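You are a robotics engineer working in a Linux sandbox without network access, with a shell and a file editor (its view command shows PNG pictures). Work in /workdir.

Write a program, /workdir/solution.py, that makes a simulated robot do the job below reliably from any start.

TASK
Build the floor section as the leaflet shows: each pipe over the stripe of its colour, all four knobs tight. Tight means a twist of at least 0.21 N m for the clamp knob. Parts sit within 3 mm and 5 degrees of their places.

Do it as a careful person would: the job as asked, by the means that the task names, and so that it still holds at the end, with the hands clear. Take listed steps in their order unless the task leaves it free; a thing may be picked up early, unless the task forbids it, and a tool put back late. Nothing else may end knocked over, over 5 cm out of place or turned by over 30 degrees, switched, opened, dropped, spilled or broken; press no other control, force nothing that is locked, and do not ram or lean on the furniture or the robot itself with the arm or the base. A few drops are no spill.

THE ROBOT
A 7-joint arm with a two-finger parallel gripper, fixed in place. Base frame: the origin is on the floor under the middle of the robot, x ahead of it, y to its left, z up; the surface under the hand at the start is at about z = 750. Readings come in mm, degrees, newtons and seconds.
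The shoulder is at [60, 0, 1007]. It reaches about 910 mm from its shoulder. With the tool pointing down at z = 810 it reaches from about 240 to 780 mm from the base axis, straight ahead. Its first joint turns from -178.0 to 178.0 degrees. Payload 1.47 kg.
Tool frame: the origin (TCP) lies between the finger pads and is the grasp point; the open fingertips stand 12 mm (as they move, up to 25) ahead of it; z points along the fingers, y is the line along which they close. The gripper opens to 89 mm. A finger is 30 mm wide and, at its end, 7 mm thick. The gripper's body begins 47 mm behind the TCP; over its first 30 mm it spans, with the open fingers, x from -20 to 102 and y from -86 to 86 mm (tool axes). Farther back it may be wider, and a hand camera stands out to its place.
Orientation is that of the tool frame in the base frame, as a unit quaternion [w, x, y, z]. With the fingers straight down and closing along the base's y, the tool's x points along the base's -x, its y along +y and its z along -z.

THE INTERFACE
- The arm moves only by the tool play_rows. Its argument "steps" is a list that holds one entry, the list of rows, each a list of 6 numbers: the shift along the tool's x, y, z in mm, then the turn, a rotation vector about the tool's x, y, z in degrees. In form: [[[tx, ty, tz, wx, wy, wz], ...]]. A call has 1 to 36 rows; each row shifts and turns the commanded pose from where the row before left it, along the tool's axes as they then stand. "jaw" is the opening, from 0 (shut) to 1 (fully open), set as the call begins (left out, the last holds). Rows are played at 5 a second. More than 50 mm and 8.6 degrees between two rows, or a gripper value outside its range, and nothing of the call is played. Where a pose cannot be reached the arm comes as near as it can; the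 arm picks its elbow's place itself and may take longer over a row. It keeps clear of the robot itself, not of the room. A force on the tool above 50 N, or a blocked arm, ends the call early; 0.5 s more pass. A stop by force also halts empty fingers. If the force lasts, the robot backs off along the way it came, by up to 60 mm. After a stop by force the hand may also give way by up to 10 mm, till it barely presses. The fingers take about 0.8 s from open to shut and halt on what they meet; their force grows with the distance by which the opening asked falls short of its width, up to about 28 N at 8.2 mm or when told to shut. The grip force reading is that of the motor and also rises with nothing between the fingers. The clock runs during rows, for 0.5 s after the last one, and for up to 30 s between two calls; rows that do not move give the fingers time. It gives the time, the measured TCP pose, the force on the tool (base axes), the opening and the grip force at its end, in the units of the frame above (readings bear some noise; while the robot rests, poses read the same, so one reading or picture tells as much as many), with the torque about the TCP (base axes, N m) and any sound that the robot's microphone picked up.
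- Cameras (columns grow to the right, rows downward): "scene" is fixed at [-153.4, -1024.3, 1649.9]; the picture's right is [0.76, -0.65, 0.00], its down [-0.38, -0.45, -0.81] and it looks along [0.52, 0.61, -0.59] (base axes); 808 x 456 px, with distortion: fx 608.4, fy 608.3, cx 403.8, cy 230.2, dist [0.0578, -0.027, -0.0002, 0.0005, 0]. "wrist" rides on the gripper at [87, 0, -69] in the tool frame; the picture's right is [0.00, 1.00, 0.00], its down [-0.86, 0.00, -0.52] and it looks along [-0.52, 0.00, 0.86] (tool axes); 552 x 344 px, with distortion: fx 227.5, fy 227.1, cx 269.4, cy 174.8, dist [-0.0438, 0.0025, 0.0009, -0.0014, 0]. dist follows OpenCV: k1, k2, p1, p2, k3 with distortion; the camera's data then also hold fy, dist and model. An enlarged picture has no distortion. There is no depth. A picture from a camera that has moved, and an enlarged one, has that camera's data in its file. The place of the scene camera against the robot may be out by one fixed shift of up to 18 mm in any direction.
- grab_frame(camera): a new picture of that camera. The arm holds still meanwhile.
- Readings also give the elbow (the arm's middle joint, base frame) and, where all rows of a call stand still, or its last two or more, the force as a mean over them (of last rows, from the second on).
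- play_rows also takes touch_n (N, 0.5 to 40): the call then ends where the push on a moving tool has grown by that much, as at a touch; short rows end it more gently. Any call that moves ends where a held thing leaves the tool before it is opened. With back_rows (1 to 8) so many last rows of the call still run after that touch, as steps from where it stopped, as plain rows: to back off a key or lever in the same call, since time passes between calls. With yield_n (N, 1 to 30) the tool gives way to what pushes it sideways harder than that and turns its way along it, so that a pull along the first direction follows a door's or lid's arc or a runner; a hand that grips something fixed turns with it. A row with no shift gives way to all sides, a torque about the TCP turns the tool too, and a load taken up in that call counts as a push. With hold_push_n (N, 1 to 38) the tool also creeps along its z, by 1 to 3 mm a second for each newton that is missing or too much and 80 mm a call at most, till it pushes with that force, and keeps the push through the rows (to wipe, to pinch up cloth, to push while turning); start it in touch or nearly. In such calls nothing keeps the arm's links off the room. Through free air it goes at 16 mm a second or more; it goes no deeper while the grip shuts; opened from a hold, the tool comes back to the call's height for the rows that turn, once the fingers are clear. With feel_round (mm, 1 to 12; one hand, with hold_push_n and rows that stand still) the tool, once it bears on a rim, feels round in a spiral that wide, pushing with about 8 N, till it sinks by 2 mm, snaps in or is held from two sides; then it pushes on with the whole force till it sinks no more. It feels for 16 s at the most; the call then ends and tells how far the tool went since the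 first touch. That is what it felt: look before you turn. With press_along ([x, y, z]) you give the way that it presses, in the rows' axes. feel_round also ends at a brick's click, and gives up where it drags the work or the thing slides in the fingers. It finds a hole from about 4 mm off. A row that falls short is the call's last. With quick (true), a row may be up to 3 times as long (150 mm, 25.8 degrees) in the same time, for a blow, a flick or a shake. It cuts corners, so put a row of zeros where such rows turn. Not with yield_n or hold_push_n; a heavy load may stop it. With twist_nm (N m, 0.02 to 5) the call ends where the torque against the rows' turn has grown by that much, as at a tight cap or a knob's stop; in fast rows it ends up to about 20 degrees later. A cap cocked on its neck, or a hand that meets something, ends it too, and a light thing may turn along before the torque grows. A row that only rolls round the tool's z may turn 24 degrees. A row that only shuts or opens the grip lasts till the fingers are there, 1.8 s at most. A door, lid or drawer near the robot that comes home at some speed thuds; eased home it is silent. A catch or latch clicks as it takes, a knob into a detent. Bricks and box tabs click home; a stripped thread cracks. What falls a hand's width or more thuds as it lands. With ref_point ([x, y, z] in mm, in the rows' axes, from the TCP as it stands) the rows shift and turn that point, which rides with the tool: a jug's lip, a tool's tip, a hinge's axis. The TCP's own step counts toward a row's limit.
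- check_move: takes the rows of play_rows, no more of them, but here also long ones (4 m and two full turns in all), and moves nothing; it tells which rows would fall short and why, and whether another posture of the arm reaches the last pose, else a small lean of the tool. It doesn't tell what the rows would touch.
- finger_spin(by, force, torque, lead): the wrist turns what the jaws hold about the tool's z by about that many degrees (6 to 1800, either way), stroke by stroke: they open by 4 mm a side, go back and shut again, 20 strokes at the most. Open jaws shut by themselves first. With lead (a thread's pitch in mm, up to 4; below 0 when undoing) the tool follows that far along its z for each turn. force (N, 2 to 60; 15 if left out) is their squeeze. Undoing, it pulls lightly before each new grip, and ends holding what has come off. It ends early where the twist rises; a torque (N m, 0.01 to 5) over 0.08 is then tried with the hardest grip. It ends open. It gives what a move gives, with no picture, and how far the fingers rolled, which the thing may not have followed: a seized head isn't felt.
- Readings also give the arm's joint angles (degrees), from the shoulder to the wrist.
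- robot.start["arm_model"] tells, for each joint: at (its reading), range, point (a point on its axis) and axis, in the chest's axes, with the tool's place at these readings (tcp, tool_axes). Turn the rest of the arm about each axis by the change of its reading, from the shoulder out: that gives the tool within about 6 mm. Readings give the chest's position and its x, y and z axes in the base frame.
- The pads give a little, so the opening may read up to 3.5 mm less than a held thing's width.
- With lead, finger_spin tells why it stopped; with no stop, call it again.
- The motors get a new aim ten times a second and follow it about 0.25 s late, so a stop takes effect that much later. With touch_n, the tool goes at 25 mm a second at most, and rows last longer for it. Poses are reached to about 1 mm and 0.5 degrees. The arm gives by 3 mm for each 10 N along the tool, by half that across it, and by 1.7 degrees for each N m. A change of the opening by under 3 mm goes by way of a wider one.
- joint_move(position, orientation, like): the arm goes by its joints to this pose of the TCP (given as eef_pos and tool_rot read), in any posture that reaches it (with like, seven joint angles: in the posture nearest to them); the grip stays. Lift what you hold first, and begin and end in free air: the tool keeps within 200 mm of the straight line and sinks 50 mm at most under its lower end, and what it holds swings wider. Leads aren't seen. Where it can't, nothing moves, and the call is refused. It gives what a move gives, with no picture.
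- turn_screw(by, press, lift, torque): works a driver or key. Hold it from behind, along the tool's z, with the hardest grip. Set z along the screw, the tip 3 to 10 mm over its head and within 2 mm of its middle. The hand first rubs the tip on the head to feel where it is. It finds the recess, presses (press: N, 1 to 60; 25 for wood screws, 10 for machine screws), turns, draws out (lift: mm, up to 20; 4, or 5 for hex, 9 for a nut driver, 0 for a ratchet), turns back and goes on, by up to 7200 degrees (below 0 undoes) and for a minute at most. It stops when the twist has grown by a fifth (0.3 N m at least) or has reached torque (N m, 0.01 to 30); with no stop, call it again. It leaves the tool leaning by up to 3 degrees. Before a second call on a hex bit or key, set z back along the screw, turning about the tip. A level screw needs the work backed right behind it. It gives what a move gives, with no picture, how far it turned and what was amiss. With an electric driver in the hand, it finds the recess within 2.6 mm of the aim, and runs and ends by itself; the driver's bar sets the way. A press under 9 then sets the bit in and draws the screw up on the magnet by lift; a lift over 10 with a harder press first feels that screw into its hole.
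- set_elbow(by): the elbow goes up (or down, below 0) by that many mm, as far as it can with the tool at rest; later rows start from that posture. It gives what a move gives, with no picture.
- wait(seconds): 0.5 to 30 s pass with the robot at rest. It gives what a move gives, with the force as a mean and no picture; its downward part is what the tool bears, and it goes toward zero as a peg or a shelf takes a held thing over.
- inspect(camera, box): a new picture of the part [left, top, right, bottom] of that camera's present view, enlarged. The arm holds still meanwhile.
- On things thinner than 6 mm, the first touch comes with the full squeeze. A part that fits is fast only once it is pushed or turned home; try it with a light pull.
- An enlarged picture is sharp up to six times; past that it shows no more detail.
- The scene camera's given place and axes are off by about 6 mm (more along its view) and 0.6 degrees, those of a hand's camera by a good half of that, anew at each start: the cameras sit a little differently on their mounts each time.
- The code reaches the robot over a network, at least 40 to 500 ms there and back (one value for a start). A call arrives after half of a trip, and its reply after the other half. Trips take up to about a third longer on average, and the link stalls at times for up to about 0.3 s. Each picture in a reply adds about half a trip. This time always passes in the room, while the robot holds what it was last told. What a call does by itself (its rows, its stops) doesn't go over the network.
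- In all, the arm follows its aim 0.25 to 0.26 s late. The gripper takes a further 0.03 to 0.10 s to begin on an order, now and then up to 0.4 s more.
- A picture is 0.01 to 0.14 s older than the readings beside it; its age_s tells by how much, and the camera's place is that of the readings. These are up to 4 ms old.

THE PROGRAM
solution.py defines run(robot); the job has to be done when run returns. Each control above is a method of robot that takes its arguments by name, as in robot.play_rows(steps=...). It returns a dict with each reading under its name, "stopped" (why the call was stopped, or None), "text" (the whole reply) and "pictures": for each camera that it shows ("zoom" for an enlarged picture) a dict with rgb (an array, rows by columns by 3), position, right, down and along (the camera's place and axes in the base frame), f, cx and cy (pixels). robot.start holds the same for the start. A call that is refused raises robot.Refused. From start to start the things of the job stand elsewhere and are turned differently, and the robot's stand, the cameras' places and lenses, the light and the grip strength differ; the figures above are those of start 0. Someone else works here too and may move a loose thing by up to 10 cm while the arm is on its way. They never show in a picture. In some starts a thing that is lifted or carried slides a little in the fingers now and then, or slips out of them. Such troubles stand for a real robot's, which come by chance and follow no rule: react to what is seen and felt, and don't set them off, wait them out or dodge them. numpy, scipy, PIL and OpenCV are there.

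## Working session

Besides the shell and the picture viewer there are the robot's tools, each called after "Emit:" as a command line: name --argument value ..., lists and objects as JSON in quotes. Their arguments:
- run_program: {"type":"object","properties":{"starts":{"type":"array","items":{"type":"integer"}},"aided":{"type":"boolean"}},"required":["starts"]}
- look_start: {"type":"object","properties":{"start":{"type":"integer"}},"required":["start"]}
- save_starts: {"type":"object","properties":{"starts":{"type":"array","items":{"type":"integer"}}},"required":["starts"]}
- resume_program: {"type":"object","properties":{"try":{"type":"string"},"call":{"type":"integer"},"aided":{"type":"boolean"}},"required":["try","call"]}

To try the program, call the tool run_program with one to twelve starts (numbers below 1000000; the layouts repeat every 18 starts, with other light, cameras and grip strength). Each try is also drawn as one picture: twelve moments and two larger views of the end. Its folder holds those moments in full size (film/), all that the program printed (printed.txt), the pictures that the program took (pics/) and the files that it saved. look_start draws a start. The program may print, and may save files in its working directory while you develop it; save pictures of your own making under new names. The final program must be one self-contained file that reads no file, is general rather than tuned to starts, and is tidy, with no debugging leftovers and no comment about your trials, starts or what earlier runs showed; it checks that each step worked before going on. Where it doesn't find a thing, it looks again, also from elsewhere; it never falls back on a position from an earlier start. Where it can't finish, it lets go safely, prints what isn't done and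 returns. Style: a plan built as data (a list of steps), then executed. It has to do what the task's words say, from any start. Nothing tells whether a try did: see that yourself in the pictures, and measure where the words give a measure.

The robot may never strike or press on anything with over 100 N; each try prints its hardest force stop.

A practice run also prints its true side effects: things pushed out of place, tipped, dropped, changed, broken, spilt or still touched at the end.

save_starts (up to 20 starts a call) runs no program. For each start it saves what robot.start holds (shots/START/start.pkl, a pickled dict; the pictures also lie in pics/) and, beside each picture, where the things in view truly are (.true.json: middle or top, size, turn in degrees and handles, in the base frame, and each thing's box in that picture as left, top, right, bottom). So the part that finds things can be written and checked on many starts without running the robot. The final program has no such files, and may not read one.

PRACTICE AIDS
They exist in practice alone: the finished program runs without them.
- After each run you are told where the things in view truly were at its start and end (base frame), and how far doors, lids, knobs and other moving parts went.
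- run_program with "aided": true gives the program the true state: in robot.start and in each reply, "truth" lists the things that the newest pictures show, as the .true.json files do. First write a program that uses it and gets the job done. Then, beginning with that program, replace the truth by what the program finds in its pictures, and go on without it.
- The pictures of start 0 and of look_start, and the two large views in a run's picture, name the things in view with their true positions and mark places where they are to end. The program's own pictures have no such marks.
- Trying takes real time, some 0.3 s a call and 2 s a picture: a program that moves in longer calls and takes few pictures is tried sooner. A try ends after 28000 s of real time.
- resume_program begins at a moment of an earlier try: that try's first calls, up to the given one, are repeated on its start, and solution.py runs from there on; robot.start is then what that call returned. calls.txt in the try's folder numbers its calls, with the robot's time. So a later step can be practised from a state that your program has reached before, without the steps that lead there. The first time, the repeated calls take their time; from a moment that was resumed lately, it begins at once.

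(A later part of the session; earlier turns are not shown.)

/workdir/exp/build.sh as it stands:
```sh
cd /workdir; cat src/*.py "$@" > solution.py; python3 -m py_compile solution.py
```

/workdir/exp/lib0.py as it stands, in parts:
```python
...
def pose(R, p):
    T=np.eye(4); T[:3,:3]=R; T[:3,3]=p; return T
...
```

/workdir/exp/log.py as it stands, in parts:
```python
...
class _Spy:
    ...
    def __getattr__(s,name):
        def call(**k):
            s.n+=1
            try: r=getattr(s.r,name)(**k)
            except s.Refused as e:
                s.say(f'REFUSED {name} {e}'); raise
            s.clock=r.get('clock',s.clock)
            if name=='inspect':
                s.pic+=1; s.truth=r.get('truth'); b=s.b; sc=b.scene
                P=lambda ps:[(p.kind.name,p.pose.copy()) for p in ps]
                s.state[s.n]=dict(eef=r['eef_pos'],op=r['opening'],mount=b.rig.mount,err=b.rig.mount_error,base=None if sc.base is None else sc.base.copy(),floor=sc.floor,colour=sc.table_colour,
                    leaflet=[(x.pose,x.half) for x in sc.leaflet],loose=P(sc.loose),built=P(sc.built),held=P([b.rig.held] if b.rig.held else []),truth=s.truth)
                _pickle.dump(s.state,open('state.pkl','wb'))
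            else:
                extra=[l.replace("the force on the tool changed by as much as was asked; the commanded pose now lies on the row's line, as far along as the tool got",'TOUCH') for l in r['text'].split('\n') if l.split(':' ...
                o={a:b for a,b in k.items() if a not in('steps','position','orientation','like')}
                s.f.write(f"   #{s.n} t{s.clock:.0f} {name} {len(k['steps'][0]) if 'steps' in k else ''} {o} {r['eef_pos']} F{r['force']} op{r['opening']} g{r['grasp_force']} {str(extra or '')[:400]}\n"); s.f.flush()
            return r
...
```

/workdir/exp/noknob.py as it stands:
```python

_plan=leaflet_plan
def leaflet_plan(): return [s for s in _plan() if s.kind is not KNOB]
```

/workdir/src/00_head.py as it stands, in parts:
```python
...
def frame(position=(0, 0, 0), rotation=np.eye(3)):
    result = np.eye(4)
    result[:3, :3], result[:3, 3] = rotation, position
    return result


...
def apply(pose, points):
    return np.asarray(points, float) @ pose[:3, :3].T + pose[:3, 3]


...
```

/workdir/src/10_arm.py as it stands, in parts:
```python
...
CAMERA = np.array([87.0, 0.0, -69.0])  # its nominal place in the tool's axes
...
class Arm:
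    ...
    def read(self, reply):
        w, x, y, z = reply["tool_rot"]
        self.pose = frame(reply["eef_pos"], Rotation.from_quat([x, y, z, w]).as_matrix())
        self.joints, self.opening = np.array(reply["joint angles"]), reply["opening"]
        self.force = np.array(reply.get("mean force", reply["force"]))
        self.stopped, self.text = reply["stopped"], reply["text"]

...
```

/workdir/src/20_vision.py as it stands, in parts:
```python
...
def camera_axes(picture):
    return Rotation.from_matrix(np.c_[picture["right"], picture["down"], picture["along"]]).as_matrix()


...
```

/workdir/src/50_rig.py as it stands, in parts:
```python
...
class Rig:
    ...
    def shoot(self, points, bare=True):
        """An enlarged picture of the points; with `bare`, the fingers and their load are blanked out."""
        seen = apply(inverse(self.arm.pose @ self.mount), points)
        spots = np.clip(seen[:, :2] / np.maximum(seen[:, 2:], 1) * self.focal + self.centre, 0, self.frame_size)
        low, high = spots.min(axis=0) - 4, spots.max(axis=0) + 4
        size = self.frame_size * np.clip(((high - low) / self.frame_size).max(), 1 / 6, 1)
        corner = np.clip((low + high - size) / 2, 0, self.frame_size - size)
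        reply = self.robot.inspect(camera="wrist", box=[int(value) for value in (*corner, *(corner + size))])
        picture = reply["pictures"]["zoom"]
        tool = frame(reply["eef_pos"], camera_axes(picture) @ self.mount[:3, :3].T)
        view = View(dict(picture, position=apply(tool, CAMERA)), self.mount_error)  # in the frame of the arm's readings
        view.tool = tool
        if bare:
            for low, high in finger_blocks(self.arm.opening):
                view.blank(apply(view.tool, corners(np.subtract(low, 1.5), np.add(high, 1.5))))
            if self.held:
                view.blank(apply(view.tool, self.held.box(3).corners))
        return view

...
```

Emit:
run_program --starts '[2,3,4,5,6,7,8,9]' --aided true

```text
start 2: the program crashed; ended at 6 s after 4 calls; force stops 0; side effects: none; picture: runs/015_start2/film.png
truly, at the start (base frame, mm): floor section base middle [444.0, 74.0, 808.0], turned -83.0 degrees; fluted dowel middle [217.0, 221.0, 770.0], turned -33.0 degrees; fluted dowel middle [361.0, 332.0, 770.0], turned -45.0 degrees; fluted dowel middle [342.0, 377.0, 770.0], turned 73.0 degrees; fluted dowel middle [248.0, 247.0, 770.0], turned 27.0 degrees; fluted dowel middle [501.0, 539.0, 770.0], turned -37.0 degrees; fluted dowel middle [348.0, 437.0, 770.0], turned 111.0 degrees; notched joist middle [460.0, 278.0, 781.0], turned -89.0 degrees; pipe guard middle [312.0, -421.0, 759.0], turned 144.0 degrees; notched joist middle [554.0, 348.0, 781.0], turned -90.0 degrees; pipe guard middle [464.0, -402.0, 759.0], turned 13.0 degrees; notched joist middle [479.0, 422.0, 781.0], turned -97.0 degrees; pipe guard middle [733.0, -341.0, 759.0], turned 58.0 degrees; red pipe middle [250.0, 55.0, 766.0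], turned -90.0 degrees; blue pipe middle [296.0, 55.0, 766.0], turned -90.0 degrees; floor batten middle [396.0, -149.0, 759.0], turned 0.0 degrees
truly, at the end (base frame, mm): floor section base middle [444.0, 74.0, 808.0], turned -83.0 degrees; fluted dowel middle [217.0, 221.0, 770.0], turned -33.0 degrees; fluted dowel middle [361.0, 332.0, 770.0], turned -45.0 degrees; fluted dowel middle [342.0, 377.0, 770.0], turned 73.0 degrees; fluted dowel middle [248.0, 247.0, 770.0], turned 27.0 degrees; fluted dowel middle [501.0, 539.0, 770.0], turned -37.0 degrees; fluted dowel middle [348.0, 437.0, 770.0], turned 111.0 degrees; notched joist middle [460.0, 278.0, 781.0], turned -89.0 degrees; pipe guard middle [312.0, -421.0, 759.0], turned 144.0 degrees; notched joist middle [554.0, 348.0, 781.0], turned -90.0 degrees; pipe guard middle [464.0, -402.0, 759.0], turned 13.0 degrees; notched joist middle [479.0, 422.0, 781.0], turned -97.0 degrees; pipe guard middle [733.0, -341.0, 759.0], turned 58.0 degrees; red pipe middle [250.0, 55.0, 766.0], turned -90.0 degrees; blue pipe middle [296.0, 55.0, 766.0], turned -90.0 degrees; floor batten middle [396.0, -149.0, 759.0], turned 0.0 degrees
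Traceback (most recent call last):
  File "solution.py", line 1713, in run
    _run(_spy)
    ~~~~^^^^^^
  File "solution.py", line 1627, in run
    builder.surveyor.begin()
    ~~~~~~~~~~~~~~~~~~~~~~^^
  File "solution.py", line 1234, in begin
    overview = self.find_base()
  File "solution.py", line 1242, in find_base
    for view in self.rig.look_over([place], 430, 0):
                ~~~~~~~~~~~~~~~~~~^^^^^^^^^^^^^^^^^
  File "solution.py", line 1191, in look_over
    views.append(self.look(patch, distance, heading))
                 ~~~~~~~~~^^^^^^^^^^^^^^^^^^^^^^^^^^
  File "solution.py", line 1183, in look
    return self.shoot(points)
           ~~~~~~~~~~^^^^^^^^
  File "solution.py", line 1163, in shoot
    reply = self.robot.inspect(camera="wrist", box=[int(value) for value in (*corner, *(corner + size))])
  File "solution.py", line 1653, in call
    s.state[s.n]=dict(eef=r['eef_pos'],op=r['opening'],mount=b.rig.mount,err=b.rig.mount_error,base=None if sc.base is None else sc.base.copy(),floor=sc.floor,colour=sc.table_colour,
                          ~^^^^^^^^^^^
KeyError: 'eef_pos'

start 3: the program crashed; ended at 8 s after 4 calls; force stops 0; side effects: none; picture: runs/015_start3/film.png
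truly, at the start (base frame, mm): floor section base middle [438.0, 15.0, 808.0], turned -92.0 degrees; fluted dowel middle [330.0, 264.0, 770.0], turned -110.0 degrees; fluted dowel middle [583.0, 216.0, 770.0], turned -6.0 degrees; fluted dowel middle [480.0, 467.0, 770.0], turned -130.0 degrees; fluted dowel middle [327.0, 198.0, 770.0], turned -124.0 degrees; fluted dowel middle [195.0, 81.0, 770.0], turned -130.0 degrees; fluted dowel middle [297.0, 331.0, 770.0], turned -53.0 degrees; notched joist middle [453.0, 229.0, 781.0], turned -82.0 degrees; pipe guard middle [319.0, -439.0, 759.0], turned -103.0 degrees; notched joist middle [609.0, 484.0, 781.0], turned -74.0 degrees; pipe guard middle [438.0, -398.0, 759.0], turned -91.0 degrees; notched joist middle [501.0, 387.0, 781.0], turned -82.0 degrees; pipe guard middle [613.0, -382.0, 759.0], turned 22.0 degrees; red pipe middle [244.0, 9.0, 766.0], turned -93.0 degrees; blue pipe middle [290.0, 6.0, 766.0], turned -93.0 degrees; floor batten middle [370.0, -202.0, 759.0], turned 0.0 degrees
truly, at the end (base frame, mm): floor section base middle [438.0, 15.0, 808.0], turned -92.0 degrees; fluted dowel middle [330.0, 264.0, 770.0], turned -110.0 degrees; fluted dowel middle [583.0, 216.0, 770.0], turned -6.0 degrees; fluted dowel middle [480.0, 467.0, 770.0], turned -130.0 degrees; fluted dowel middle [327.0, 198.0, 770.0], turned -124.0 degrees; fluted dowel middle [195.0, 81.0, 770.0], turned -130.0 degrees; fluted dowel middle [297.0, 331.0, 770.0], turned -53.0 degrees; notched joist middle [453.0, 229.0, 781.0], turned -82.0 degrees; pipe guard middle [319.0, -439.0, 759.0], turned -103.0 degrees; notched joist middle [609.0, 484.0, 781.0], turned -74.0 degrees; pipe guard middle [438.0, -398.0,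 759.0], turned -91.0 degrees; notched joist middle [501.0, 387.0, 781.0], turned -82.0 degrees; pipe guard middle [613.0, -382.0, 759.0], turned 22.0 degrees; red pipe middle [244.0, 9.0, 766.0], turned -93.0 degrees; blue pipe middle [290.0, 6.0, 766.0], turned -93.0 degrees; floor batten middle [370.0, -202.0, 759.0], turned 0.0 degrees
Traceback (most recent call last):
  File "solution.py", line 1713, in run
    _run(_spy)
    ~~~~^^^^^^
  File "solution.py", line 1627, in run
    builder.surveyor.begin()
    ~~~~~~~~~~~~~~~~~~~~~~^^
  File "solution.py", line 1234, in begin
    overview = self.find_base()
  File "solution.py", line 1242, in find_base
    for view in self.rig.look_over([place], 430, 0):
                ~~~~~~~~~~~~~~~~~~^^^^^^^^^^^^^^^^^
  File "solution.py", line 1191, in look_over
    views.append(self.look(patch, distance, heading))
                 ~~~~~~~~~^^^^^^^^^^^^^^^^^^^^^^^^^^
  File "solution.py", line 1183, in look
    return self.shoot(points)
           ~~~~~~~~~~^^^^^^^^
  File "solution.py", line 1163, in shoot
    reply = self.robot.inspect(camera="wrist", box=[int(value) for value in (*corner, *(corner + size))])
  File "solution.py", line 1653, in call
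    s.state[s.n]=dict(eef=r['eef_pos'],op=r['opening'],mount=b.rig.mount,err=b.rig.mount_error,base=None if sc.base is None else sc.base.copy(),floor=sc.floor,colour=sc.table_colour,
                          ~^^^^^^^^^^^
KeyError: 'eef_pos'

start 4: the program crashed; ended at 6 s after 4 calls; force stops 0; side effects: none; picture: runs/015_start4/film.png
truly, at the start (base frame, mm): floor section base middle [427.0, 64.0, 808.0], turned -90.0 degrees; fluted dowel middle [218.0, 304.0, 770.0], turned -35.0 degrees; fluted dowel middle [237.0, 521.0, 770.0], turned -123.0 degrees; fluted dowel middle [213.0, 352.0, 770.0], turned -49.0 degrees; fluted dowel middle [285.0, 483.0, 770.0], turned -7.0 degrees; fluted dowel middle [222.0, 558.0, 770.0], turned -79.0 degrees; fluted dowel middle [556.0, 185.0, 770.0], turned 16.0 degrees; notched joist middle [465.0, 287.0, 781.0], turned -89.0 degrees; pipe guard middle [290.0, -358.0, 759.0], turned -163.0 degrees; notched joist middle [486.0, 349.0, 781.0], turned -86.0 degrees; pipe guard middle [383.0, -415.0, 759.0], turned 170.0 degrees; notched joist middle [510.0, 488.0, 781.0], turned 76.0 degrees; pipe guard middle [637.0, -359.0, 759.0], turned 57.0 degrees; red pipe middle [205.0, -45.0, 758.0], turned -92.0 degrees; blue pipe middle [296.0, 55.0, 766.0], turned -90.0 degrees; floor batten middle [413.0, -165.0, 759.0], turned 1.0 degrees
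truly, at the end (base frame, mm): floor section base middle [427.0, 64.0, 808.0], turned -90.0 degrees; fluted dowel middle [218.0, 304.0, 770.0], turned -35.0 degrees; fluted dowel middle [237.0, 521.0, 770.0], turned -123.0 degrees; fluted dowel middle [213.0, 352.0, 770.0], turned -49.0 degrees; fluted dowel middle [285.0, 483.0, 770.0], turned -7.0 degrees; fluted dowel middle [222.0, 558.0, 770.0], turned -79.0 degrees; fluted dowel middle [556.0, 185.0, 770.0], turned 16.0 degrees; notched joist middle [465.0, 287.0, 781.0], turned -89.0 degrees; pipe guard middle [290.0, -358.0, 759.0], turned -163.0 degrees; notched joist middle [486.0, 349.0, 781.0], turned -86.0 degrees; pipe guard middle [383.0, -415.0, 759.0], turned 170.0 degrees; notched joist middle [510.0, 488.0, 781.0], turned 76.0 degrees; pipe guard middle [637.0, -359.0, 759.0], turned 57.0 degrees; red pipe middle [205.0, -45.0, 758.0], turned -92.0 degrees; blue pipe middle [296.0, 55.0, 766.0], turned -90.0 degrees; floor batten middle [413.0, -165.0, 759.0], turned 1.0 degrees
Traceback (most recent call last):
  File "solution.py", line 1713, in run
    _run(_spy)
    ~~~~^^^^^^
  File "solution.py", line 1627, in run
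    builder.surveyor.begin()
    ~~~~~~~~~~~~~~~~~~~~~~^^
  File "solution.py", line 1234, in begin
    overview = self.find_base()
  File "solution.py", line 1242, in find_base
    for view in self.rig.look_over([place], 430, 0):
                ~~~~~~~~~~~~~~~~~~^^^^^^^^^^^^^^^^^
  File "solution.py", line 1191, in look_over
    views.append(self.look(patch, distance, heading))
                 ~~~~~~~~~^^^^^^^^^^^^^^^^^^^^^^^^^^
  File "solution.py", line 1183, in look
    return self.shoot(points)
           ~~~~~~~~~~^^^^^^^^
  File "solution.py", line 1163, in shoot
    reply = self.robot.inspect(camera="wrist", box=[int(value) for value in (*corner, *(corner + size))])
  File "solution.py", line 1653, in call
    s.state[s.n]=dict(eef=r['eef_pos'],op=r['opening'],mount=b.rig.mount,err=b.rig.mount_error,base=None if sc.base is None else sc.base.copy(),floor=sc.floor,colour=sc.table_colour,
                          ~^^^^^^^^^^^
KeyError: 'eef_pos'

start 5: the program crashed; ended at 6 s after 4 calls; force stops 0; side effects: none; picture: runs/015_start5/film.png
truly, at the start (base frame, mm): floor section base middle [547.0, 16.0, 808.0], turned 84.0 degrees; fluted dowel middle [441.0, 403.0, 770.0], turned 50.0 degrees; fluted dowel middle [360.0, 467.0, 770.0], turned 119.0 degrees; fluted dowel middle [399.0, 448.0, 770.0], turned -105.0 degrees; fluted dowel middle [436.0, 375.0, 770.0], turned -16.0 degrees; fluted dowel middle [421.0, 342.0, 770.0], turned -25.0 degrees; fluted dowel middle [371.0, 545.0, 770.0], turned 75.0 degrees; notched joist middle [577.0, 221.0, 781.0], turned -92.0 degrees; pipe guard middle [656.0, -397.0, 759.0], turned -63.0 degrees; notched joist middle [618.0, 311.0, 781.0], turned 97.0 degrees; pipe guard middle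 [519.0, -359.0, 759.0], turned -30.0 degrees; notched joist middle [565.0, 393.0, 781.0], turned -89.0 degrees; pipe guard middle [731.0, -266.0, 759.0], turned -35.0 degrees; red pipe middle [341.0, 8.0, 766.0], turned -84.0 degrees; blue pipe middle [387.0, 12.0, 766.0], turned -84.0 degrees; floor batten middle [488.0, -233.0, 759.0], turned 5.0 degrees
truly, at the end (base frame, mm): floor section base middle [547.0, 16.0, 808.0], turned 84.0 degrees; fluted dowel middle [441.0, 403.0, 770.0], turned 50.0 degrees; fluted dowel middle [360.0, 467.0, 770.0], turned 119.0 degrees; fluted dowel middle [399.0, 448.0, 770.0], turned -105.0 degrees; fluted dowel middle [436.0, 375.0, 770.0], turned -16.0 degrees; fluted dowel middle [421.0, 342.0, 770.0], turned -25.0 degrees; fluted dowel middle [371.0, 545.0, 770.0], turned 75.0 degrees; notched joist middle [577.0, 221.0, 781.0], turned -92.0 degrees; pipe guard middle [656.0, -397.0, 759.0], turned -63.0 degrees; notched joist middle [618.0, 311.0, 781.0], turned 97.0 degrees; pipe guard middle [519.0, -359.0, 759.0], turned -30.0 degrees; notched joist middle [565.0, 393.0, 781.0], turned -89.0 degrees; pipe guard middle [731.0, -266.0, 759.0], turned -35.0 degrees; red pipe middle [341.0, 8.0, 766.0], turned -84.0 degrees; blue pipe middle [387.0, 12.0, 766.0], turned -84.0 degrees; floor batten middle [488.0, -233.0, 759.0], turned 5.0 degrees
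Traceback (most recent call last):
  File "solution.py", line 1713, in run
    _run(_spy)
    ~~~~^^^^^^
  File "solution.py", line 1627, in run
    builder.surveyor.begin()
    ~~~~~~~~~~~~~~~~~~~~~~^^
  File "solution.py", line 1234, in begin
    overview = self.find_base()
  File "solution.py", line 1242, in find_base
    for view in self.rig.look_over([place], 430, 0):
                ~~~~~~~~~~~~~~~~~~^^^^^^^^^^^^^^^^^
  File "solution.py", line 1191, in look_over
    views.append(self.look(patch, distance, heading))
                 ~~~~~~~~~^^^^^^^^^^^^^^^^^^^^^^^^^^
  File "solution.py", line 1183, in look
    return self.shoot(points)
           ~~~~~~~~~~^^^^^^^^
  File "solution.py", line 1163, in shoot
    reply = self.robot.inspect(camera="wrist", box=[int(value) for value in (*corner, *(corner + size))])
  File "solution.py", line 1653, in call
    s.state[s.n]=dict(eef=r['eef_pos'],op=r['opening'],mount=b.rig.mount,err=b.rig.mount_error,base=None if sc.base is None else sc.base.copy(),floor=sc.floor,colour=sc.table_colour,
                          ~^^^^^^^^^^^
KeyError: 'eef_pos'

start 6: the program crashed; ended at 8 s after 4 calls; force stops 0; side effects: none; picture: runs/015_start6/film.png
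truly, at the start (base frame, mm): floor section base middle [473.0, 42.0, 808.0], turned -89.0 degrees; fluted dowel middle [246.0, 440.0, 770.0], turned 158.0 degrees; fluted dowel middle [514.0, 434.0, 770.0], turned -128.0 degrees; fluted dowel middle [352.0, 439.0, 770.0], turned 118.0 degrees; fluted dowel middle [319.0, 194.0, 770.0], turned 60.0 degrees; fluted dowel middle [216.0, 103.0, 770.0], turned 118.0 degrees; fluted dowel middle [308.0, 306.0, 770.0], turned 123.0 degrees; notched joist middle [465.0, 237.0, 781.0], turned -89.0 degrees; pipe guard middle [269.0, -398.0, 759.0], turned -72.0 degrees; notched joist middle [463.0, 318.0, 781.0], turned -80.0 degrees; pipe guard middle [400.0, -445.0, 759.0], turned -170.0 degrees; notched joist middle [318.0, 511.0, 781.0], turned -85.0 degrees; pipe guard middle [618.0, -430.0, 759.0], turned 119.0 degrees; red pipe middle [268.0, -6.0, 766.0], turned -92.0 degrees; blue pipe middle [314.0, -7.0, 766.0], turned -92.0 degrees; floor batten middle [393.0, -217.0, 759.0], turned 0.0 degrees
truly, at the end (base frame, mm): floor section base middle [473.0, 42.0, 808.0], turned -89.0 degrees; fluted dowel middle [246.0, 440.0, 770.0], turned 158.0 degrees; fluted dowel middle [514.0, 434.0, 770.0], turned -128.0 degrees; fluted dowel middle [352.0, 439.0, 770.0], turned 118.0 degrees; fluted dowel middle [319.0, 194.0, 770.0], turned 60.0 degrees; fluted dowel middle [216.0, 103.0, 770.0], turned 118.0 degrees; fluted dowel middle [308.0, 306.0, 770.0], turned 123.0 degrees; notched joist middle [465.0, 237.0, 781.0], turned -89.0 degrees; pipe guard middle [269.0, -398.0, 759.0], turned -72.0 degrees; notched joist middle [463.0, 318.0, 781.0], turned -80.0 degrees; pipe guard middle [400.0, -445.0, 759.0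], turned -170.0 degrees; notched joist middle [318.0, 511.0, 781.0], turned -85.0 degrees; pipe guard middle [618.0, -430.0, 759.0], turned 119.0 degrees; red pipe middle [268.0, -6.0, 766.0], turned -92.0 degrees; blue pipe middle [314.0, -7.0, 766.0], turned -92.0 degrees; floor batten middle [393.0, -217.0, 759.0], turned 0.0 degrees
Traceback (most recent call last):
  File "solution.py", line 1713, in run
    _run(_spy)
    ~~~~^^^^^^
  File "solution.py", line 1627, in run
    builder.surveyor.begin()
    ~~~~~~~~~~~~~~~~~~~~~~^^
  File "solution.py", line 1234, in begin
    overview = self.find_base()
  File "solution.py", line 1242, in find_base
    for view in self.rig.look_over([place], 430, 0):
                ~~~~~~~~~~~~~~~~~~^^^^^^^^^^^^^^^^^
  File "solution.py", line 1191, in look_over
    views.append(self.look(patch, distance, heading))
                 ~~~~~~~~~^^^^^^^^^^^^^^^^^^^^^^^^^^
  File "solution.py", line 1183, in look
    return self.shoot(points)
           ~~~~~~~~~~^^^^^^^^
  File "solution.py", line 1163, in shoot
    reply = self.robot.inspect(camera="wrist", box=[int(value) for value in (*corner, *(corner + size))])
  File "solution.py", line 1653, in call
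    s.state[s.n]=dict(eef=r['eef_pos'],op=r['opening'],mount=b.rig.mount,err=b.rig.mount_error,base=None if sc.base is None else sc.base.copy(),floor=sc.floor,colour=sc.table_colour,
                          ~^^^^^^^^^^^
KeyError: 'eef_pos'

start 7: the program crashed; ended at 7 s after 4 calls; force stops 0; side effects: none; picture: runs/015_start7/film.png
truly, at the start (base frame, mm): floor section base middle [434.0, -11.0, 808.0], turned -91.0 degrees; fluted dowel middle [363.0, 165.0, 770.0], turned 68.0 degrees; fluted dowel middle [336.0, 378.0, 770.0], turned -79.0 degrees; fluted dowel middle [318.0, 265.0, 770.0], turned -16.0 degrees; fluted dowel middle [464.0, 364.0, 770.0], turned 15.0 degrees; fluted dowel middle [365.0, 372.0, 770.0], turned 137.0 degrees; fluted dowel middle [301.0, 194.0, 770.0], turned -23.0 degrees; notched joist middle [498.0, 251.0, 781.0], turned -88.0 degrees; pipe guard middle [723.0, -272.0, 759.0], turned 64.0 degrees; notched joist middle [465.0, 315.0, 781.0], turned -91.0 degrees; pipe guard middle [323.0, -475.0, 759.0], turned -28.0 degrees; notched joist middle [616.0, 458.0, 781.0], turned 54.0 degrees; pipe guard middle [547.0, -378.0, 759.0], turned -139.0 degrees; red pipe middle [252.0, 4.0, 766.0], turned -92.0 degrees; blue pipe middle [298.0, 2.0, 766.0], turned -92.0 degrees; floor batten middle [415.0, -203.0, 759.0], turned 0.0 degrees
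truly, at the end (base frame, mm): floor section base middle [434.0, -11.0, 808.0], turned -91.0 degrees; fluted dowel middle [363.0, 165.0, 770.0], turned 68.0 degrees; fluted dowel middle [336.0, 378.0, 770.0], turned -79.0 degrees; fluted dowel middle [318.0, 265.0, 770.0], turned -16.0 degrees; fluted dowel middle [464.0, 364.0, 770.0], turned 15.0 degrees; fluted dowel middle [365.0, 372.0, 770.0], turned 137.0 degrees; fluted dowel middle [301.0, 194.0, 770.0], turned -23.0 degrees; notched joist middle [498.0, 251.0, 781.0], turned -88.0 degrees; pipe guard middle [723.0, -272.0, 759.0], turned 64.0 degrees; notched joist middle [465.0, 315.0, 781.0], turned -91.0 degrees; pipe guard middle [323.0, -475.0, 759.0], turned -28.0 degrees; notched joist middle [616.0, 458.0, 781.0], turned 54.0 degrees; pipe guard middle [547.0, -378.0, 759.0], turned -139.0 degrees; red pipe middle [252.0, 4.0, 766.0], turned -92.0 degrees; blue pipe middle [298.0, 2.0, 766.0], turned -92.0 degrees; floor batten middle [415.0, -203.0, 759.0], turned 0.0 degrees
Traceback (most recent call last):
  File "solution.py", line 1713, in run
    _run(_spy)
    ~~~~^^^^^^
  File "solution.py", line 1627, in run
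    builder.surveyor.begin()
    ~~~~~~~~~~~~~~~~~~~~~~^^
  File "solution.py", line 1234, in begin
    overview = self.find_base()
  File "solution.py", line 1242, in find_base
    for view in self.rig.look_over([place], 430, 0):
                ~~~~~~~~~~~~~~~~~~^^^^^^^^^^^^^^^^^
  File "solution.py", line 1191, in look_over
    views.append(self.look(patch, distance, heading))
                 ~~~~~~~~~^^^^^^^^^^^^^^^^^^^^^^^^^^
  File "solution.py", line 1183, in look
    return self.shoot(points)
           ~~~~~~~~~~^^^^^^^^
  File "solution.py", line 1163, in shoot
    reply = self.robot.inspect(camera="wrist", box=[int(value) for value in (*corner, *(corner + size))])
  File "solution.py", line 1653, in call
    s.state[s.n]=dict(eef=r['eef_pos'],op=r['opening'],mount=b.rig.mount,err=b.rig.mount_error,base=None if sc.base is None else sc.base.copy(),floor=sc.floor,colour=sc.table_colour,
                          ~^^^^^^^^^^^
KeyError: 'eef_pos'

start 8: the program crashed; ended at 7 s after 4 calls; force stops 0; side effects: none; picture: runs/015_start8/film.png
truly, at the start (base frame, mm): floor section base middle [531.0, -93.0, 808.0], turned -85.0 degrees; fluted dowel middle [274.0, 279.0, 770.0], turned -121.0 degrees; fluted dowel middle [307.0, 107.0, 770.0], turned -11.0 degrees; fluted dowel middle [602.0, 147.0, 770.0], turned 17.0 degrees; fluted dowel middle [426.0, 292.0, 770.0], turned -66.0 degrees; fluted dowel middle [438.0, 428.0, 770.0], turned -160.0 degrees; fluted dowel middle [559.0, 413.0, 770.0], turned 151.0 degrees; notched joist middle [461.0, 132.0, 781.0], turned -95.0 degrees; pipe guard middle [424.0, -608.0, 759.0], turned 41.0 degrees; notched joist middle [548.0, 205.0, 781.0], turned -97.0 degrees; pipe guard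 middle [537.0, -530.0, 759.0], turned -161.0 degrees; notched joist middle [651.0, 338.0, 781.0], turned 77.0 degrees; pipe guard middle [685.0, -395.0, 759.0], turned 60.0 degrees; red pipe middle [296.0, -78.0, 766.0], turned -99.0 degrees; blue pipe middle [342.0, -85.0, 766.0], turned -99.0 degrees; floor batten middle [439.0, -314.0, 759.0], turned -1.0 degrees
truly, at the end (base frame, mm): floor section base middle [531.0, -93.0, 808.0], turned -85.0 degrees; fluted dowel middle [274.0, 279.0, 770.0], turned -121.0 degrees; fluted dowel middle [307.0, 107.0, 770.0], turned -11.0 degrees; fluted dowel middle [602.0, 147.0, 770.0], turned 17.0 degrees; fluted dowel middle [426.0, 292.0, 770.0], turned -66.0 degrees; fluted dowel middle [438.0, 428.0, 770.0], turned -160.0 degrees; fluted dowel middle [559.0, 413.0, 770.0], turned 151.0 degrees; notched joist middle [461.0, 132.0, 781.0], turned -95.0 degrees; pipe guard middle [424.0, -608.0, 759.0], turned 41.0 degrees; notched joist middle [548.0, 205.0, 781.0], turned -97.0 degrees; pipe guard middle [537.0, -530.0, 759.0], turned -161.0 degrees; notched joist middle [651.0, 338.0, 781.0], turned 77.0 degrees; pipe guard middle [685.0, -395.0, 759.0], turned 60.0 degrees; red pipe middle [296.0, -78.0, 766.0], turned -99.0 degrees; blue pipe middle [342.0, -85.0, 766.0], turned -99.0 degrees; floor batten middle [439.0, -314.0, 759.0], turned -1.0 degrees
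Traceback (most recent call last):
  File "solution.py", line 1713, in run
    _run(_spy)
    ~~~~^^^^^^
  File "solution.py", line 1627, in run
    builder.surveyor.begin()
    ~~~~~~~~~~~~~~~~~~~~~~^^
  File "solution.py", line 1234, in begin
    overview = self.find_base()
  File "solution.py", line 1242, in find_base
    for view in self.rig.look_over([place], 430, 0):
                ~~~~~~~~~~~~~~~~~~^^^^^^^^^^^^^^^^^
  File "solution.py", line 1191, in look_over
    views.append(self.look(patch, distance, heading))
                 ~~~~~~~~~^^^^^^^^^^^^^^^^^^^^^^^^^^
  File "solution.py", line 1183, in look
    return self.shoot(points)
           ~~~~~~~~~~^^^^^^^^
  File "solution.py", line 1163, in shoot
    reply = self.robot.inspect(camera="wrist", box=[int(value) for value in (*corner, *(corner + size))])
  File "solution.py", line 1653, in call
    s.state[s.n]=dict(eef=r['eef_pos'],op=r['opening'],mount=b.rig.mount,err=b.rig.mount_error,base=None if sc.base is None else sc.base.copy(),floor=sc.floor,colour=sc.table_colour,
                          ~^^^^^^^^^^^
KeyError: 'eef_pos'

start 9: the program crashed; ended at 6 s after 4 calls; force stops 0; side effects: none; picture: runs/015_start9/film.png
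truly, at the start (base frame, mm): floor section base middle [467.0, 146.0, 808.0], turned -88.0 degrees; fluted dowel middle [418.0, 423.0, 770.0], turned -169.0 degrees; fluted dowel middle [551.0, 673.0, 770.0], turned -48.0 degrees; fluted dowel middle [328.0, 572.0, 770.0], turned 153.0 degrees; fluted dowel middle [209.0, 440.0, 770.0], turned 78.0 degrees; fluted dowel middle [614.0, 527.0, 770.0], turned -34.0 degrees; fluted dowel middle [301.0, 610.0, 770.0], turned 21.0 degrees; notched joist middle [551.0, 397.0, 781.0], turned -94.0 degrees; pipe guard middle [310.0, -285.0, 759.0], turned 89.0 degrees; notched joist middle [520.0, 479.0, 781.0], turned -94.0 degrees; pipe guard middle [465.0, -279.0, 759.0], turned 9.0 degrees; notched joist middle [465.0, 543.0, 781.0], turned -90.0 degrees; pipe guard middle [611.0, -325.0, 759.0], turned 114.0 degrees; red pipe middle [275.0, 167.0, 766.0], turned -91.0 degrees; blue pipe middle [321.0, 166.0, 766.0], turned -91.0 degrees; floor batten middle [403.0, -49.0, 759.0], turned 0.0 degrees
truly, at the end (base frame, mm): floor section base middle [467.0, 146.0, 808.0], turned -88.0 degrees; fluted dowel middle [418.0, 423.0, 770.0], turned -169.0 degrees; fluted dowel middle [551.0, 673.0, 770.0], turned -48.0 degrees; fluted dowel middle [328.0, 572.0, 770.0], turned 153.0 degrees; fluted dowel middle [209.0, 440.0, 770.0], turned 78.0 degrees; fluted dowel middle [614.0, 527.0, 770.0], turned -34.0 degrees; fluted dowel middle [301.0, 610.0, 770.0], turned 21.0 degrees; notched joist middle [551.0, 397.0, 781.0], turned -94.0 degrees; pipe guard middle [310.0, -285.0, 759.0], turned 89.0 degrees; notched joist middle [520.0, 479.0, 781.0], turned -94.0 degrees; pipe guard middle [465.0, -279.0, 759.0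], turned 9.0 degrees; notched joist middle [465.0, 543.0, 781.0], turned -90.0 degrees; pipe guard middle [611.0, -325.0, 759.0], turned 114.0 degrees; red pipe middle [275.0, 167.0, 766.0], turned -91.0 degrees; blue pipe middle [321.0, 166.0, 766.0], turned -91.0 degrees; floor batten middle [403.0, -49.0, 759.0], turned 0.0 degrees
Traceback (most recent call last):
  File "solution.py", line 1713, in run
    _run(_spy)
    ~~~~^^^^^^
  File "solution.py", line 1627, in run
    builder.surveyor.begin()
    ~~~~~~~~~~~~~~~~~~~~~~^^
  File "solution.py", line 1234, in begin
    overview = self.find_base()
  File "solution.py", line 1242, in find_base
    for view in self.rig.look_over([place], 430, 0):
                ~~~~~~~~~~~~~~~~~~^^^^^^^^^^^^^^^^^
  File "solution.py", line 1191, in look_over
    views.append(self.look(patch, distance, heading))
                 ~~~~~~~~~^^^^^^^^^^^^^^^^^^^^^^^^^^
  File "solution.py", line 1183, in look
    return self.shoot(points)
           ~~~~~~~~~~^^^^^^^^
  File "solution.py", line 1163, in shoot
    reply = self.robot.inspect(camera="wrist", box=[int(value) for value in (*corner, *(corner + size))])
  File "solution.py", line 1653, in call
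    s.state[s.n]=dict(eef=r['eef_pos'],op=r['opening'],mount=b.rig.mount,err=b.rig.mount_error,base=None if sc.base is None else sc.base.copy(),floor=sc.floor,colour=sc.table_colour,
                          ~^^^^^^^^^^^
KeyError: 'eef_pos'
```

```bash
cd /workdir && python3 - <<'E'
import re
p='src/50_rig.py'; s=open(p).read()
s=s.replace('''        tool = frame(reply["eef_pos"], camera_axes(picture) @ self.mount[:3, :3].T)
''','''        tool = frame(self.arm.pose[:3, 3], camera_axes(picture) @ self.mount[:3, :3].T)
''')
open(p,'w').write(s)
p='exp/log.py'; s=open(p).read()
s=s.replace("eef=r['eef_pos'],op=r['opening']","eef=b.arm.pose[:3,3].copy(),op=b.arm.opening")
s=s.replace("                _pickle.dump(s.state","                s.f.write(f\"   #{s.n} pic off {(np.array(r['pictures']['zoom']['position'])-apply(b.arm.pose,CAMERA)).round(2).tolist()}\\n\")\n                _pickle.dump(s.state")
open(p,'w').write(s)
open('exp/short.py','w').write('''
_plan=leaflet_plan
def leaflet_plan(): return _plan()[:2]
''')
E
sh exp/build.sh exp/log.py exp/short.py
```

```text
(no output)
```

Emit:
run_program --starts '[2]' --aided true

```text
start 2: the program ran to its end; ended at 173 s after 103 calls; force stops 0; side effects: none; picture: runs/016_start2/film.png
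truly, at the start (base frame, mm): floor section base middle [444.0, 74.0, 808.0], turned -83.0 degrees; fluted dowel middle [217.0, 221.0, 770.0], turned -33.0 degrees; fluted dowel middle [361.0, 332.0, 770.0], turned -45.0 degrees; fluted dowel middle [342.0, 377.0, 770.0], turned 73.0 degrees; fluted dowel middle [248.0, 247.0, 770.0], turned 27.0 degrees; fluted dowel middle [501.0, 539.0, 770.0], turned -37.0 degrees; fluted dowel middle [348.0, 437.0, 770.0], turned 111.0 degrees; notched joist middle [460.0, 278.0, 781.0], turned -89.0 degrees; pipe guard middle [312.0, -421.0, 759.0], turned 144.0 degrees; notched joist middle [554.0, 348.0, 781.0], turned -90.0 degrees; pipe guard middle [464.0, -402.0, 759.0], turned 13.0 degrees; notched joist middle [479.0, 422.0, 781.0], turned -97.0 degrees; pipe guard middle [733.0, -341.0, 759.0], turned 58.0 degrees; red pipe middle [250.0, 55.0, 766.0], turned -90.0 degrees; blue pipe middle [296.0, 55.0, 766.0], turned -90.0 degrees; floor batten middle [396.0, -149.0, 759.0], turned 0.0 degrees
truly, at the end (base frame, mm): floor section base middle [444.0, 74.0, 808.0], turned -83.0 degrees; fluted dowel middle [369.0, 191.0, 778.0], turned -70.0 degrees; fluted dowel middle [361.0, 332.0, 770.0], turned -45.0 degrees; fluted dowel middle [342.0, 377.0, 770.0], turned 73.0 degrees; fluted dowel middle [488.0, 205.0, 778.0], turned 19.0 degrees; fluted dowel middle [348.0, 437.0, 770.0], turned 111.0 degrees; notched joist middle [460.0, 278.0, 781.0], turned -89.0 degrees; pipe guard middle [312.0, -421.0, 759.0], turned 144.0 degrees; notched joist middle [554.0, 348.0, 781.0], turned -90.0 degrees; pipe guard middle [464.0, -402.0, 759.0], turned 13.0 degrees; notched joist middle [479.0, 422.0, 781.0], turned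 -97.0 degrees; pipe guard middle [733.0, -341.0, 759.0], turned 58.0 degrees; red pipe middle [250.0, 55.0, 766.0], turned -90.0 degrees; blue pipe middle [296.0, 55.0, 766.0], turned -90.0 degrees; floor batten middle [396.0, -149.0, 759.0], turned 0.0 degrees; floor batten middle [498.0, -256.0, 759.0], turned -3.0 degrees
#103 t172 The floor section is built.
calls 103 pics 34 clock 172.5 cpu 61
```

```bash
cd /workdir; cut -c1-260 runs/016_start2/log.txt | tail -n 90
```

```text
   #40 t67 joint_move  {} [254.3, 313.3, 1034.1] F[-0.4, -0.4, -0.1] op0.0 g20.6 
   #41 t69 play_rows 8 {} [254.0, 533.2, 1033.8] F[-0.1, 0.0, 0.4] op0.0 g20.8 
   #42 pic off [-2.06, 0.06, 0.38]
   #43 t72 play_rows 8 {} [476.7, 533.4, 1032.8] F[-0.1, 0.9, 0.2] op0.0 g20.5 
   #44 pic off [-2.31, 0.0, 0.24]
   #45 t74 play_rows 10 {} [617.2, 479.6, 1024.8] F[0.1, -0.4, 0.1] op0.0 g21.3 
   #46 pic off [-2.15, 0.02, 0.73]
   #47 t77 play_rows 10 {} [653.8, 315.9, 1035.1] F[-1.0, -0.5, 0.9] op0.0 g20.2 
   #48 pic off [-2.18, 0.17, 0.36]
#48 t77 survey joist [460.3 278.4 781.5] 1 0.93 | joist [479.5 422.7 781.5] 173 0.88 | joist [554.1 348.5 781.5] 0 0.81 | batten [ 497.8 -256.3  759. ] 177 0.96 | batten [ 396.5 -149.   759. ] 0 0.87 | red pipe [249.6  55.2 766. ] 90 0.89 | blue pipe [295.7  5
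   #49 t110 play_rows 14 {} [220.5, 198.9, 918.9] F[-0.1, 0.5, -0.3] op0.0 g21.0 
   #50 pic off [-1.9, -0.17, 0.17]
   #51 t112 play_rows 5 {'jaw': 0.2696629213483146} [247.1, 246.6, 917.0] F[-0.8, 0.7, -0.7] op23.9 g0.1 
   #52 t113 play_rows 3 {} [248.7, 246.4, 846.8] F[0.2, 0.5, -0.1] op23.9 g0.0 
   #53 t117 play_rows 13 {'touch_n': 4.0} [248.0, 245.8, 798.1] F[-0.1, 0.5, 0.9] op23.9 g0.0 
   #54 t118 play_rows 1 {'jaw': 0.0} [248.1, 246.0, 799.2] F[-0.3, -0.7, -0.1] op10.0 g25.7 
   #55 t120 play_rows 7 {} [248.5, 244.9, 941.7] F[-0.2, -1.3, -0.2] op10.0 g25.8 
#55 t120 take dowel at [248.1 246.6 770.    0.    0.    0. ] cost 0.1 held [   0.6   -0.    29.2 -155.7  -90.1   -0. ] TRUE-est [-0.1  0.4  0. ] tilt 0
   #56 t122 play_rows 9 {} [487.0, 201.8, 944.0] F[-0.3, -0.3, -0.6] op10.0 g25.7 
   #57 pic off [-2.01, 0.03, 0.42]
#57 t122 track_base True [443.21, 73.49, -83.23]
   #58 pic off [-2.11, 0.03, 0.42]
#58 t122 check_hold dowel still 1.00 [ 0.7 -0.1  0. ] r-0.0 slid 1.00 [ 6.1 -0.  -5.6] r-5.7  TRUE-est [-0.5  0.9  0.2] tilt 0
   #59 t124 play_rows 6 {} [485.5, 204.1, 848.1] F[0.3, -0.7, 0.2] op10.0 g25.6 
   #60 pic off [-1.98, -0.2, 0.3]
#60 t124 check_hold dowel still 1.00 [-0. -0. -0.] r0.0 slid 1.00 [-3.8 -0.1  3.8] r3.4  TRUE-est [-0.3 -0.1  0.1] tilt 0
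#60 t124 mark 1.00 n 32 [0.3 0.4]
   #61 t125 play_rows 1 {} [487.0, 205.0, 842.8] F[0.3, -0.9, 0.4] op10.0 g25.5 
   #62 t126 play_rows 4 {'touch_n': 4.0} [487.9, 204.4, 831.0] F[-0.4, -0.2, 0.5] op10.0 g26.0 
   #63 t127 play_rows 1 {} [487.7, 204.3, 828.9] F[-0.4, -0.4, 0.0] op10.0 g25.8 
   #64 t128 play_rows 1 {} [487.8, 204.2, 829.1] F[-0.5, 0.3, -0.5] op10.0 g25.6 
   #65 t129 play_rows 1 {} [488.2, 203.7, 829.3] F[-0.6, -0.3, 0.4] op10.0 g26.0 
#65 t129 home_in [-0.07, 0.58, -0.1, -0.05, 0.37, 0.28] aim [-0.5  0.3  1.4  0.   0.2  0.3]
   #66 t132 play_rows 11 {'touch_n': 7} [487.7, 203.8, 807.1] F[0.2, -0.4, 2.4] op10.0 g25.9 
#66 t132 peck (0, 0) gap -0.1
   #67 t133 play_rows 1 {'jaw': 0.1797752808988764} [487.8, 203.8, 805.9] F[-0.2, -0.7, -0.2] op15.6 g0.1 
   #68 t134 play_rows 6 {} [486.6, 205.2, 917.4] F[-0.4, 0.1, 0.3] op15.9 g0.1 
   #69 t136 play_rows 5 {} [454.0, 161.7, 918.2] F[0.9, 0.9, -0.8] op15.9 g0.1 
   #70 pic off [-1.82, -0.39, -0.18]
   #71 pic off [-1.82, -0.29, -0.18]
#71 t136 track_base True [443.42, 72.31, -83.2]
#71 t136 check_seat dowel 1 sup 0.80 n 15 d [-2.3  0.6  0. ]
#71 t136 PRINT fit dowel 1: done
   #72 t139 play_rows 9 {} [206.3, 183.8, 917.2] F[0.1, -0.1, -0.2] op15.9 g0.1 
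   #73 pic off [-1.79, -0.22, 0.34]
   #74 t140 play_rows 4 {'jaw': 0.2696629213483146} [217.0, 221.4, 917.2] F[-0.6, 0.6, 0.6] op23.7 g0.0 
   #75 t142 play_rows 3 {} [216.3, 222.8, 846.6] F[-0.7, 0.7, -0.2] op23.7 g0.0 
   #76 t145 play_rows 13 {'touch_n': 4.0} [216.3, 220.7, 799.5] F[0.9, 0.1, -0.3] op23.7 g0.0 
   #77 t146 play_rows 1 {'jaw': 0.0} [216.7, 220.9, 799.1] F[0.3, -0.6, -0.5] op10.1 g26.1 
   #78 t148 play_rows 7 {} [217.3, 219.8, 943.8] F[0.5, -0.4, 0.2] op10.1 g26.1 
#78 t148 take dowel at [217.2 220.9 770.    0.    0.    0. ] cost 0.0 held [  0.1   0.   29.1 142.9 109.3   0.2] TRUE-est [-0.2  0.1  0. ] tilt 0
   #79 t150 play_rows 8 {} [368.0, 189.3, 944.3] F[0.4, 0.0, 0.2] op10.1 g25.9 
   #80 pic off [-2.23, -0.14, 0.33]
#80 t150 track_base True [443.45, 75.83, -83.16]
   #81 pic off [-2.33, -0.14, 0.43]
#81 t150 check_hold dowel still 1.00 [ 0.5 -0.  -0. ] r0.1 slid 1.00 [-3.  -0.1  3.5] r2.8  TRUE-est [-0.1 -0.4 -0.2] tilt 0
   #82 t152 play_rows 6 {} [367.8, 192.9, 847.2] F[-0.4, -0.1, -0.1] op10.1 g26.1 
   #83 pic off [-2.13, -0.07, 0.23]
#83 t152 check_hold dowel still 1.00 [ 0. -0. -0.] r0.0 slid 1.00 [-3.3 -0.2  3.3] r2.2  TRUE-est [-0.3 -0.2 -0.1] tilt 0
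#83 t152 mark 1.00 n 32 [ 0.4 -2.2]
   #84 t153 play_rows 1 {} [369.0, 191.1, 843.9] F[0.4, 0.0, 0.6] op10.1 g25.7 
   #85 t155 play_rows 4 {'touch_n': 4.0} [368.3, 190.4, 832.1] F[-0.1, -0.1, -0.3] op10.1 g26.0 
   #86 t156 play_rows 6 {} [368.6, 190.1, 944.1] F[0.1, -0.4, 0.0] op10.1 g25.9 
   #87 t158 play_rows 3 {} [368.7, 191.5, 943.4] F[-0.6, 0.0, 0.5] op10.1 g26.0 
   #88 pic off [-1.83, -0.07, 0.33]
#88 t158 track_base True [443.32, 75.07, -83.2]
   #89 pic off [-1.83, -0.07, 0.33]
#89 t158 check_hold dowel still 0.96 [-0. -0. -0.] r0.0 slid 0.90 [ 6.8  0.1 -6.7] r-6.7  TRUE-est [-0.2  0.2 -0.3] tilt 0
   #90 t160 play_rows 6 {} [368.4, 192.0, 847.5] F[-0.4, -0.4, -0.5] op10.1 g26.3 
   #91 pic off [-1.83, -0.27, 0.53]
#91 t160 check_hold dowel still 1.00 [ 0.1 -0.  -0. ] r0.0 slid 1.00 [-3.2 -0.1  3.3] r2.2  TRUE-est [-0.8 -0.3 -0.4] tilt 0
#91 t160 mark 1.00 n 32 [ 0.6 -1.2]
   #92 t161 play_rows 1 {} [368.6, 190.4, 843.8] F[0.3, 0.0, -0.3] op10.1 g25.5 
   #93 t162 play_rows 4 {'touch_n': 4.0} [368.3, 190.1, 830.8] F[-0.1, -0.7, 0.0] op10.1 g25.6 
   #94 t163 play_rows 1 {} [370.0, 190.1, 829.7] F[0.3, 0.3, 0.0] op10.1 g25.9 
   #95 t164 play_rows 1 {} [369.1, 191.2, 829.7] F[0.6, -0.3, -0.2] op10.1 g26.0 
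   #96 t164 play_rows 1 {} [369.1, 191.2, 829.0] F[0.2, 0.0, -0.4] op10.1 g26.0 
#96 t164 home_in [0.44, -0.52, 0.1, -0.06, -0.05, 0.23] aim [-0.1 -0.3  2.9  0.2  0.2  0.1]
   #97 t167 play_rows 10 {'touch_n': 7} [368.9, 190.7, 807.7] F[0.6, -0.2, 0.1] op10.1 g25.7 
#97 t167 peck (0, 0) gap 0.6
   #98 t168 play_rows 1 {'jaw': 0.1797752808988764} [368.8, 190.6, 807.6] F[-1.1, 0.5, -0.3] op15.6 g0.1 
   #99 t170 play_rows 6 {} [366.6, 190.7, 915.1] F[0.0, 0.1, -0.8] op15.6 g0.0 
   #100 t171 play_rows 5 {} [325.3, 160.2, 919.2] F[-0.1, 0.2, 0.0] op15.6 g0.1 
   #101 pic off [-2.08, 0.02, 0.28]
   #102 pic off [-1.98, 0.12, 0.28]
#102 t171 track_base True [443.19, 75.12, -83.17]
#102 t171 check_seat dowel 2 sup 0.88 n 16 d [0.7 0.9 0. ]
#102 t171 PRINT fit dowel 2: done
   #103 t172 play_rows 2 {} [324.9, 161.6, 978.3] F[-0.8, -0.3, 0.4] op15.6 g0.1 
#103 t172 PRINT The floor section is built.
```

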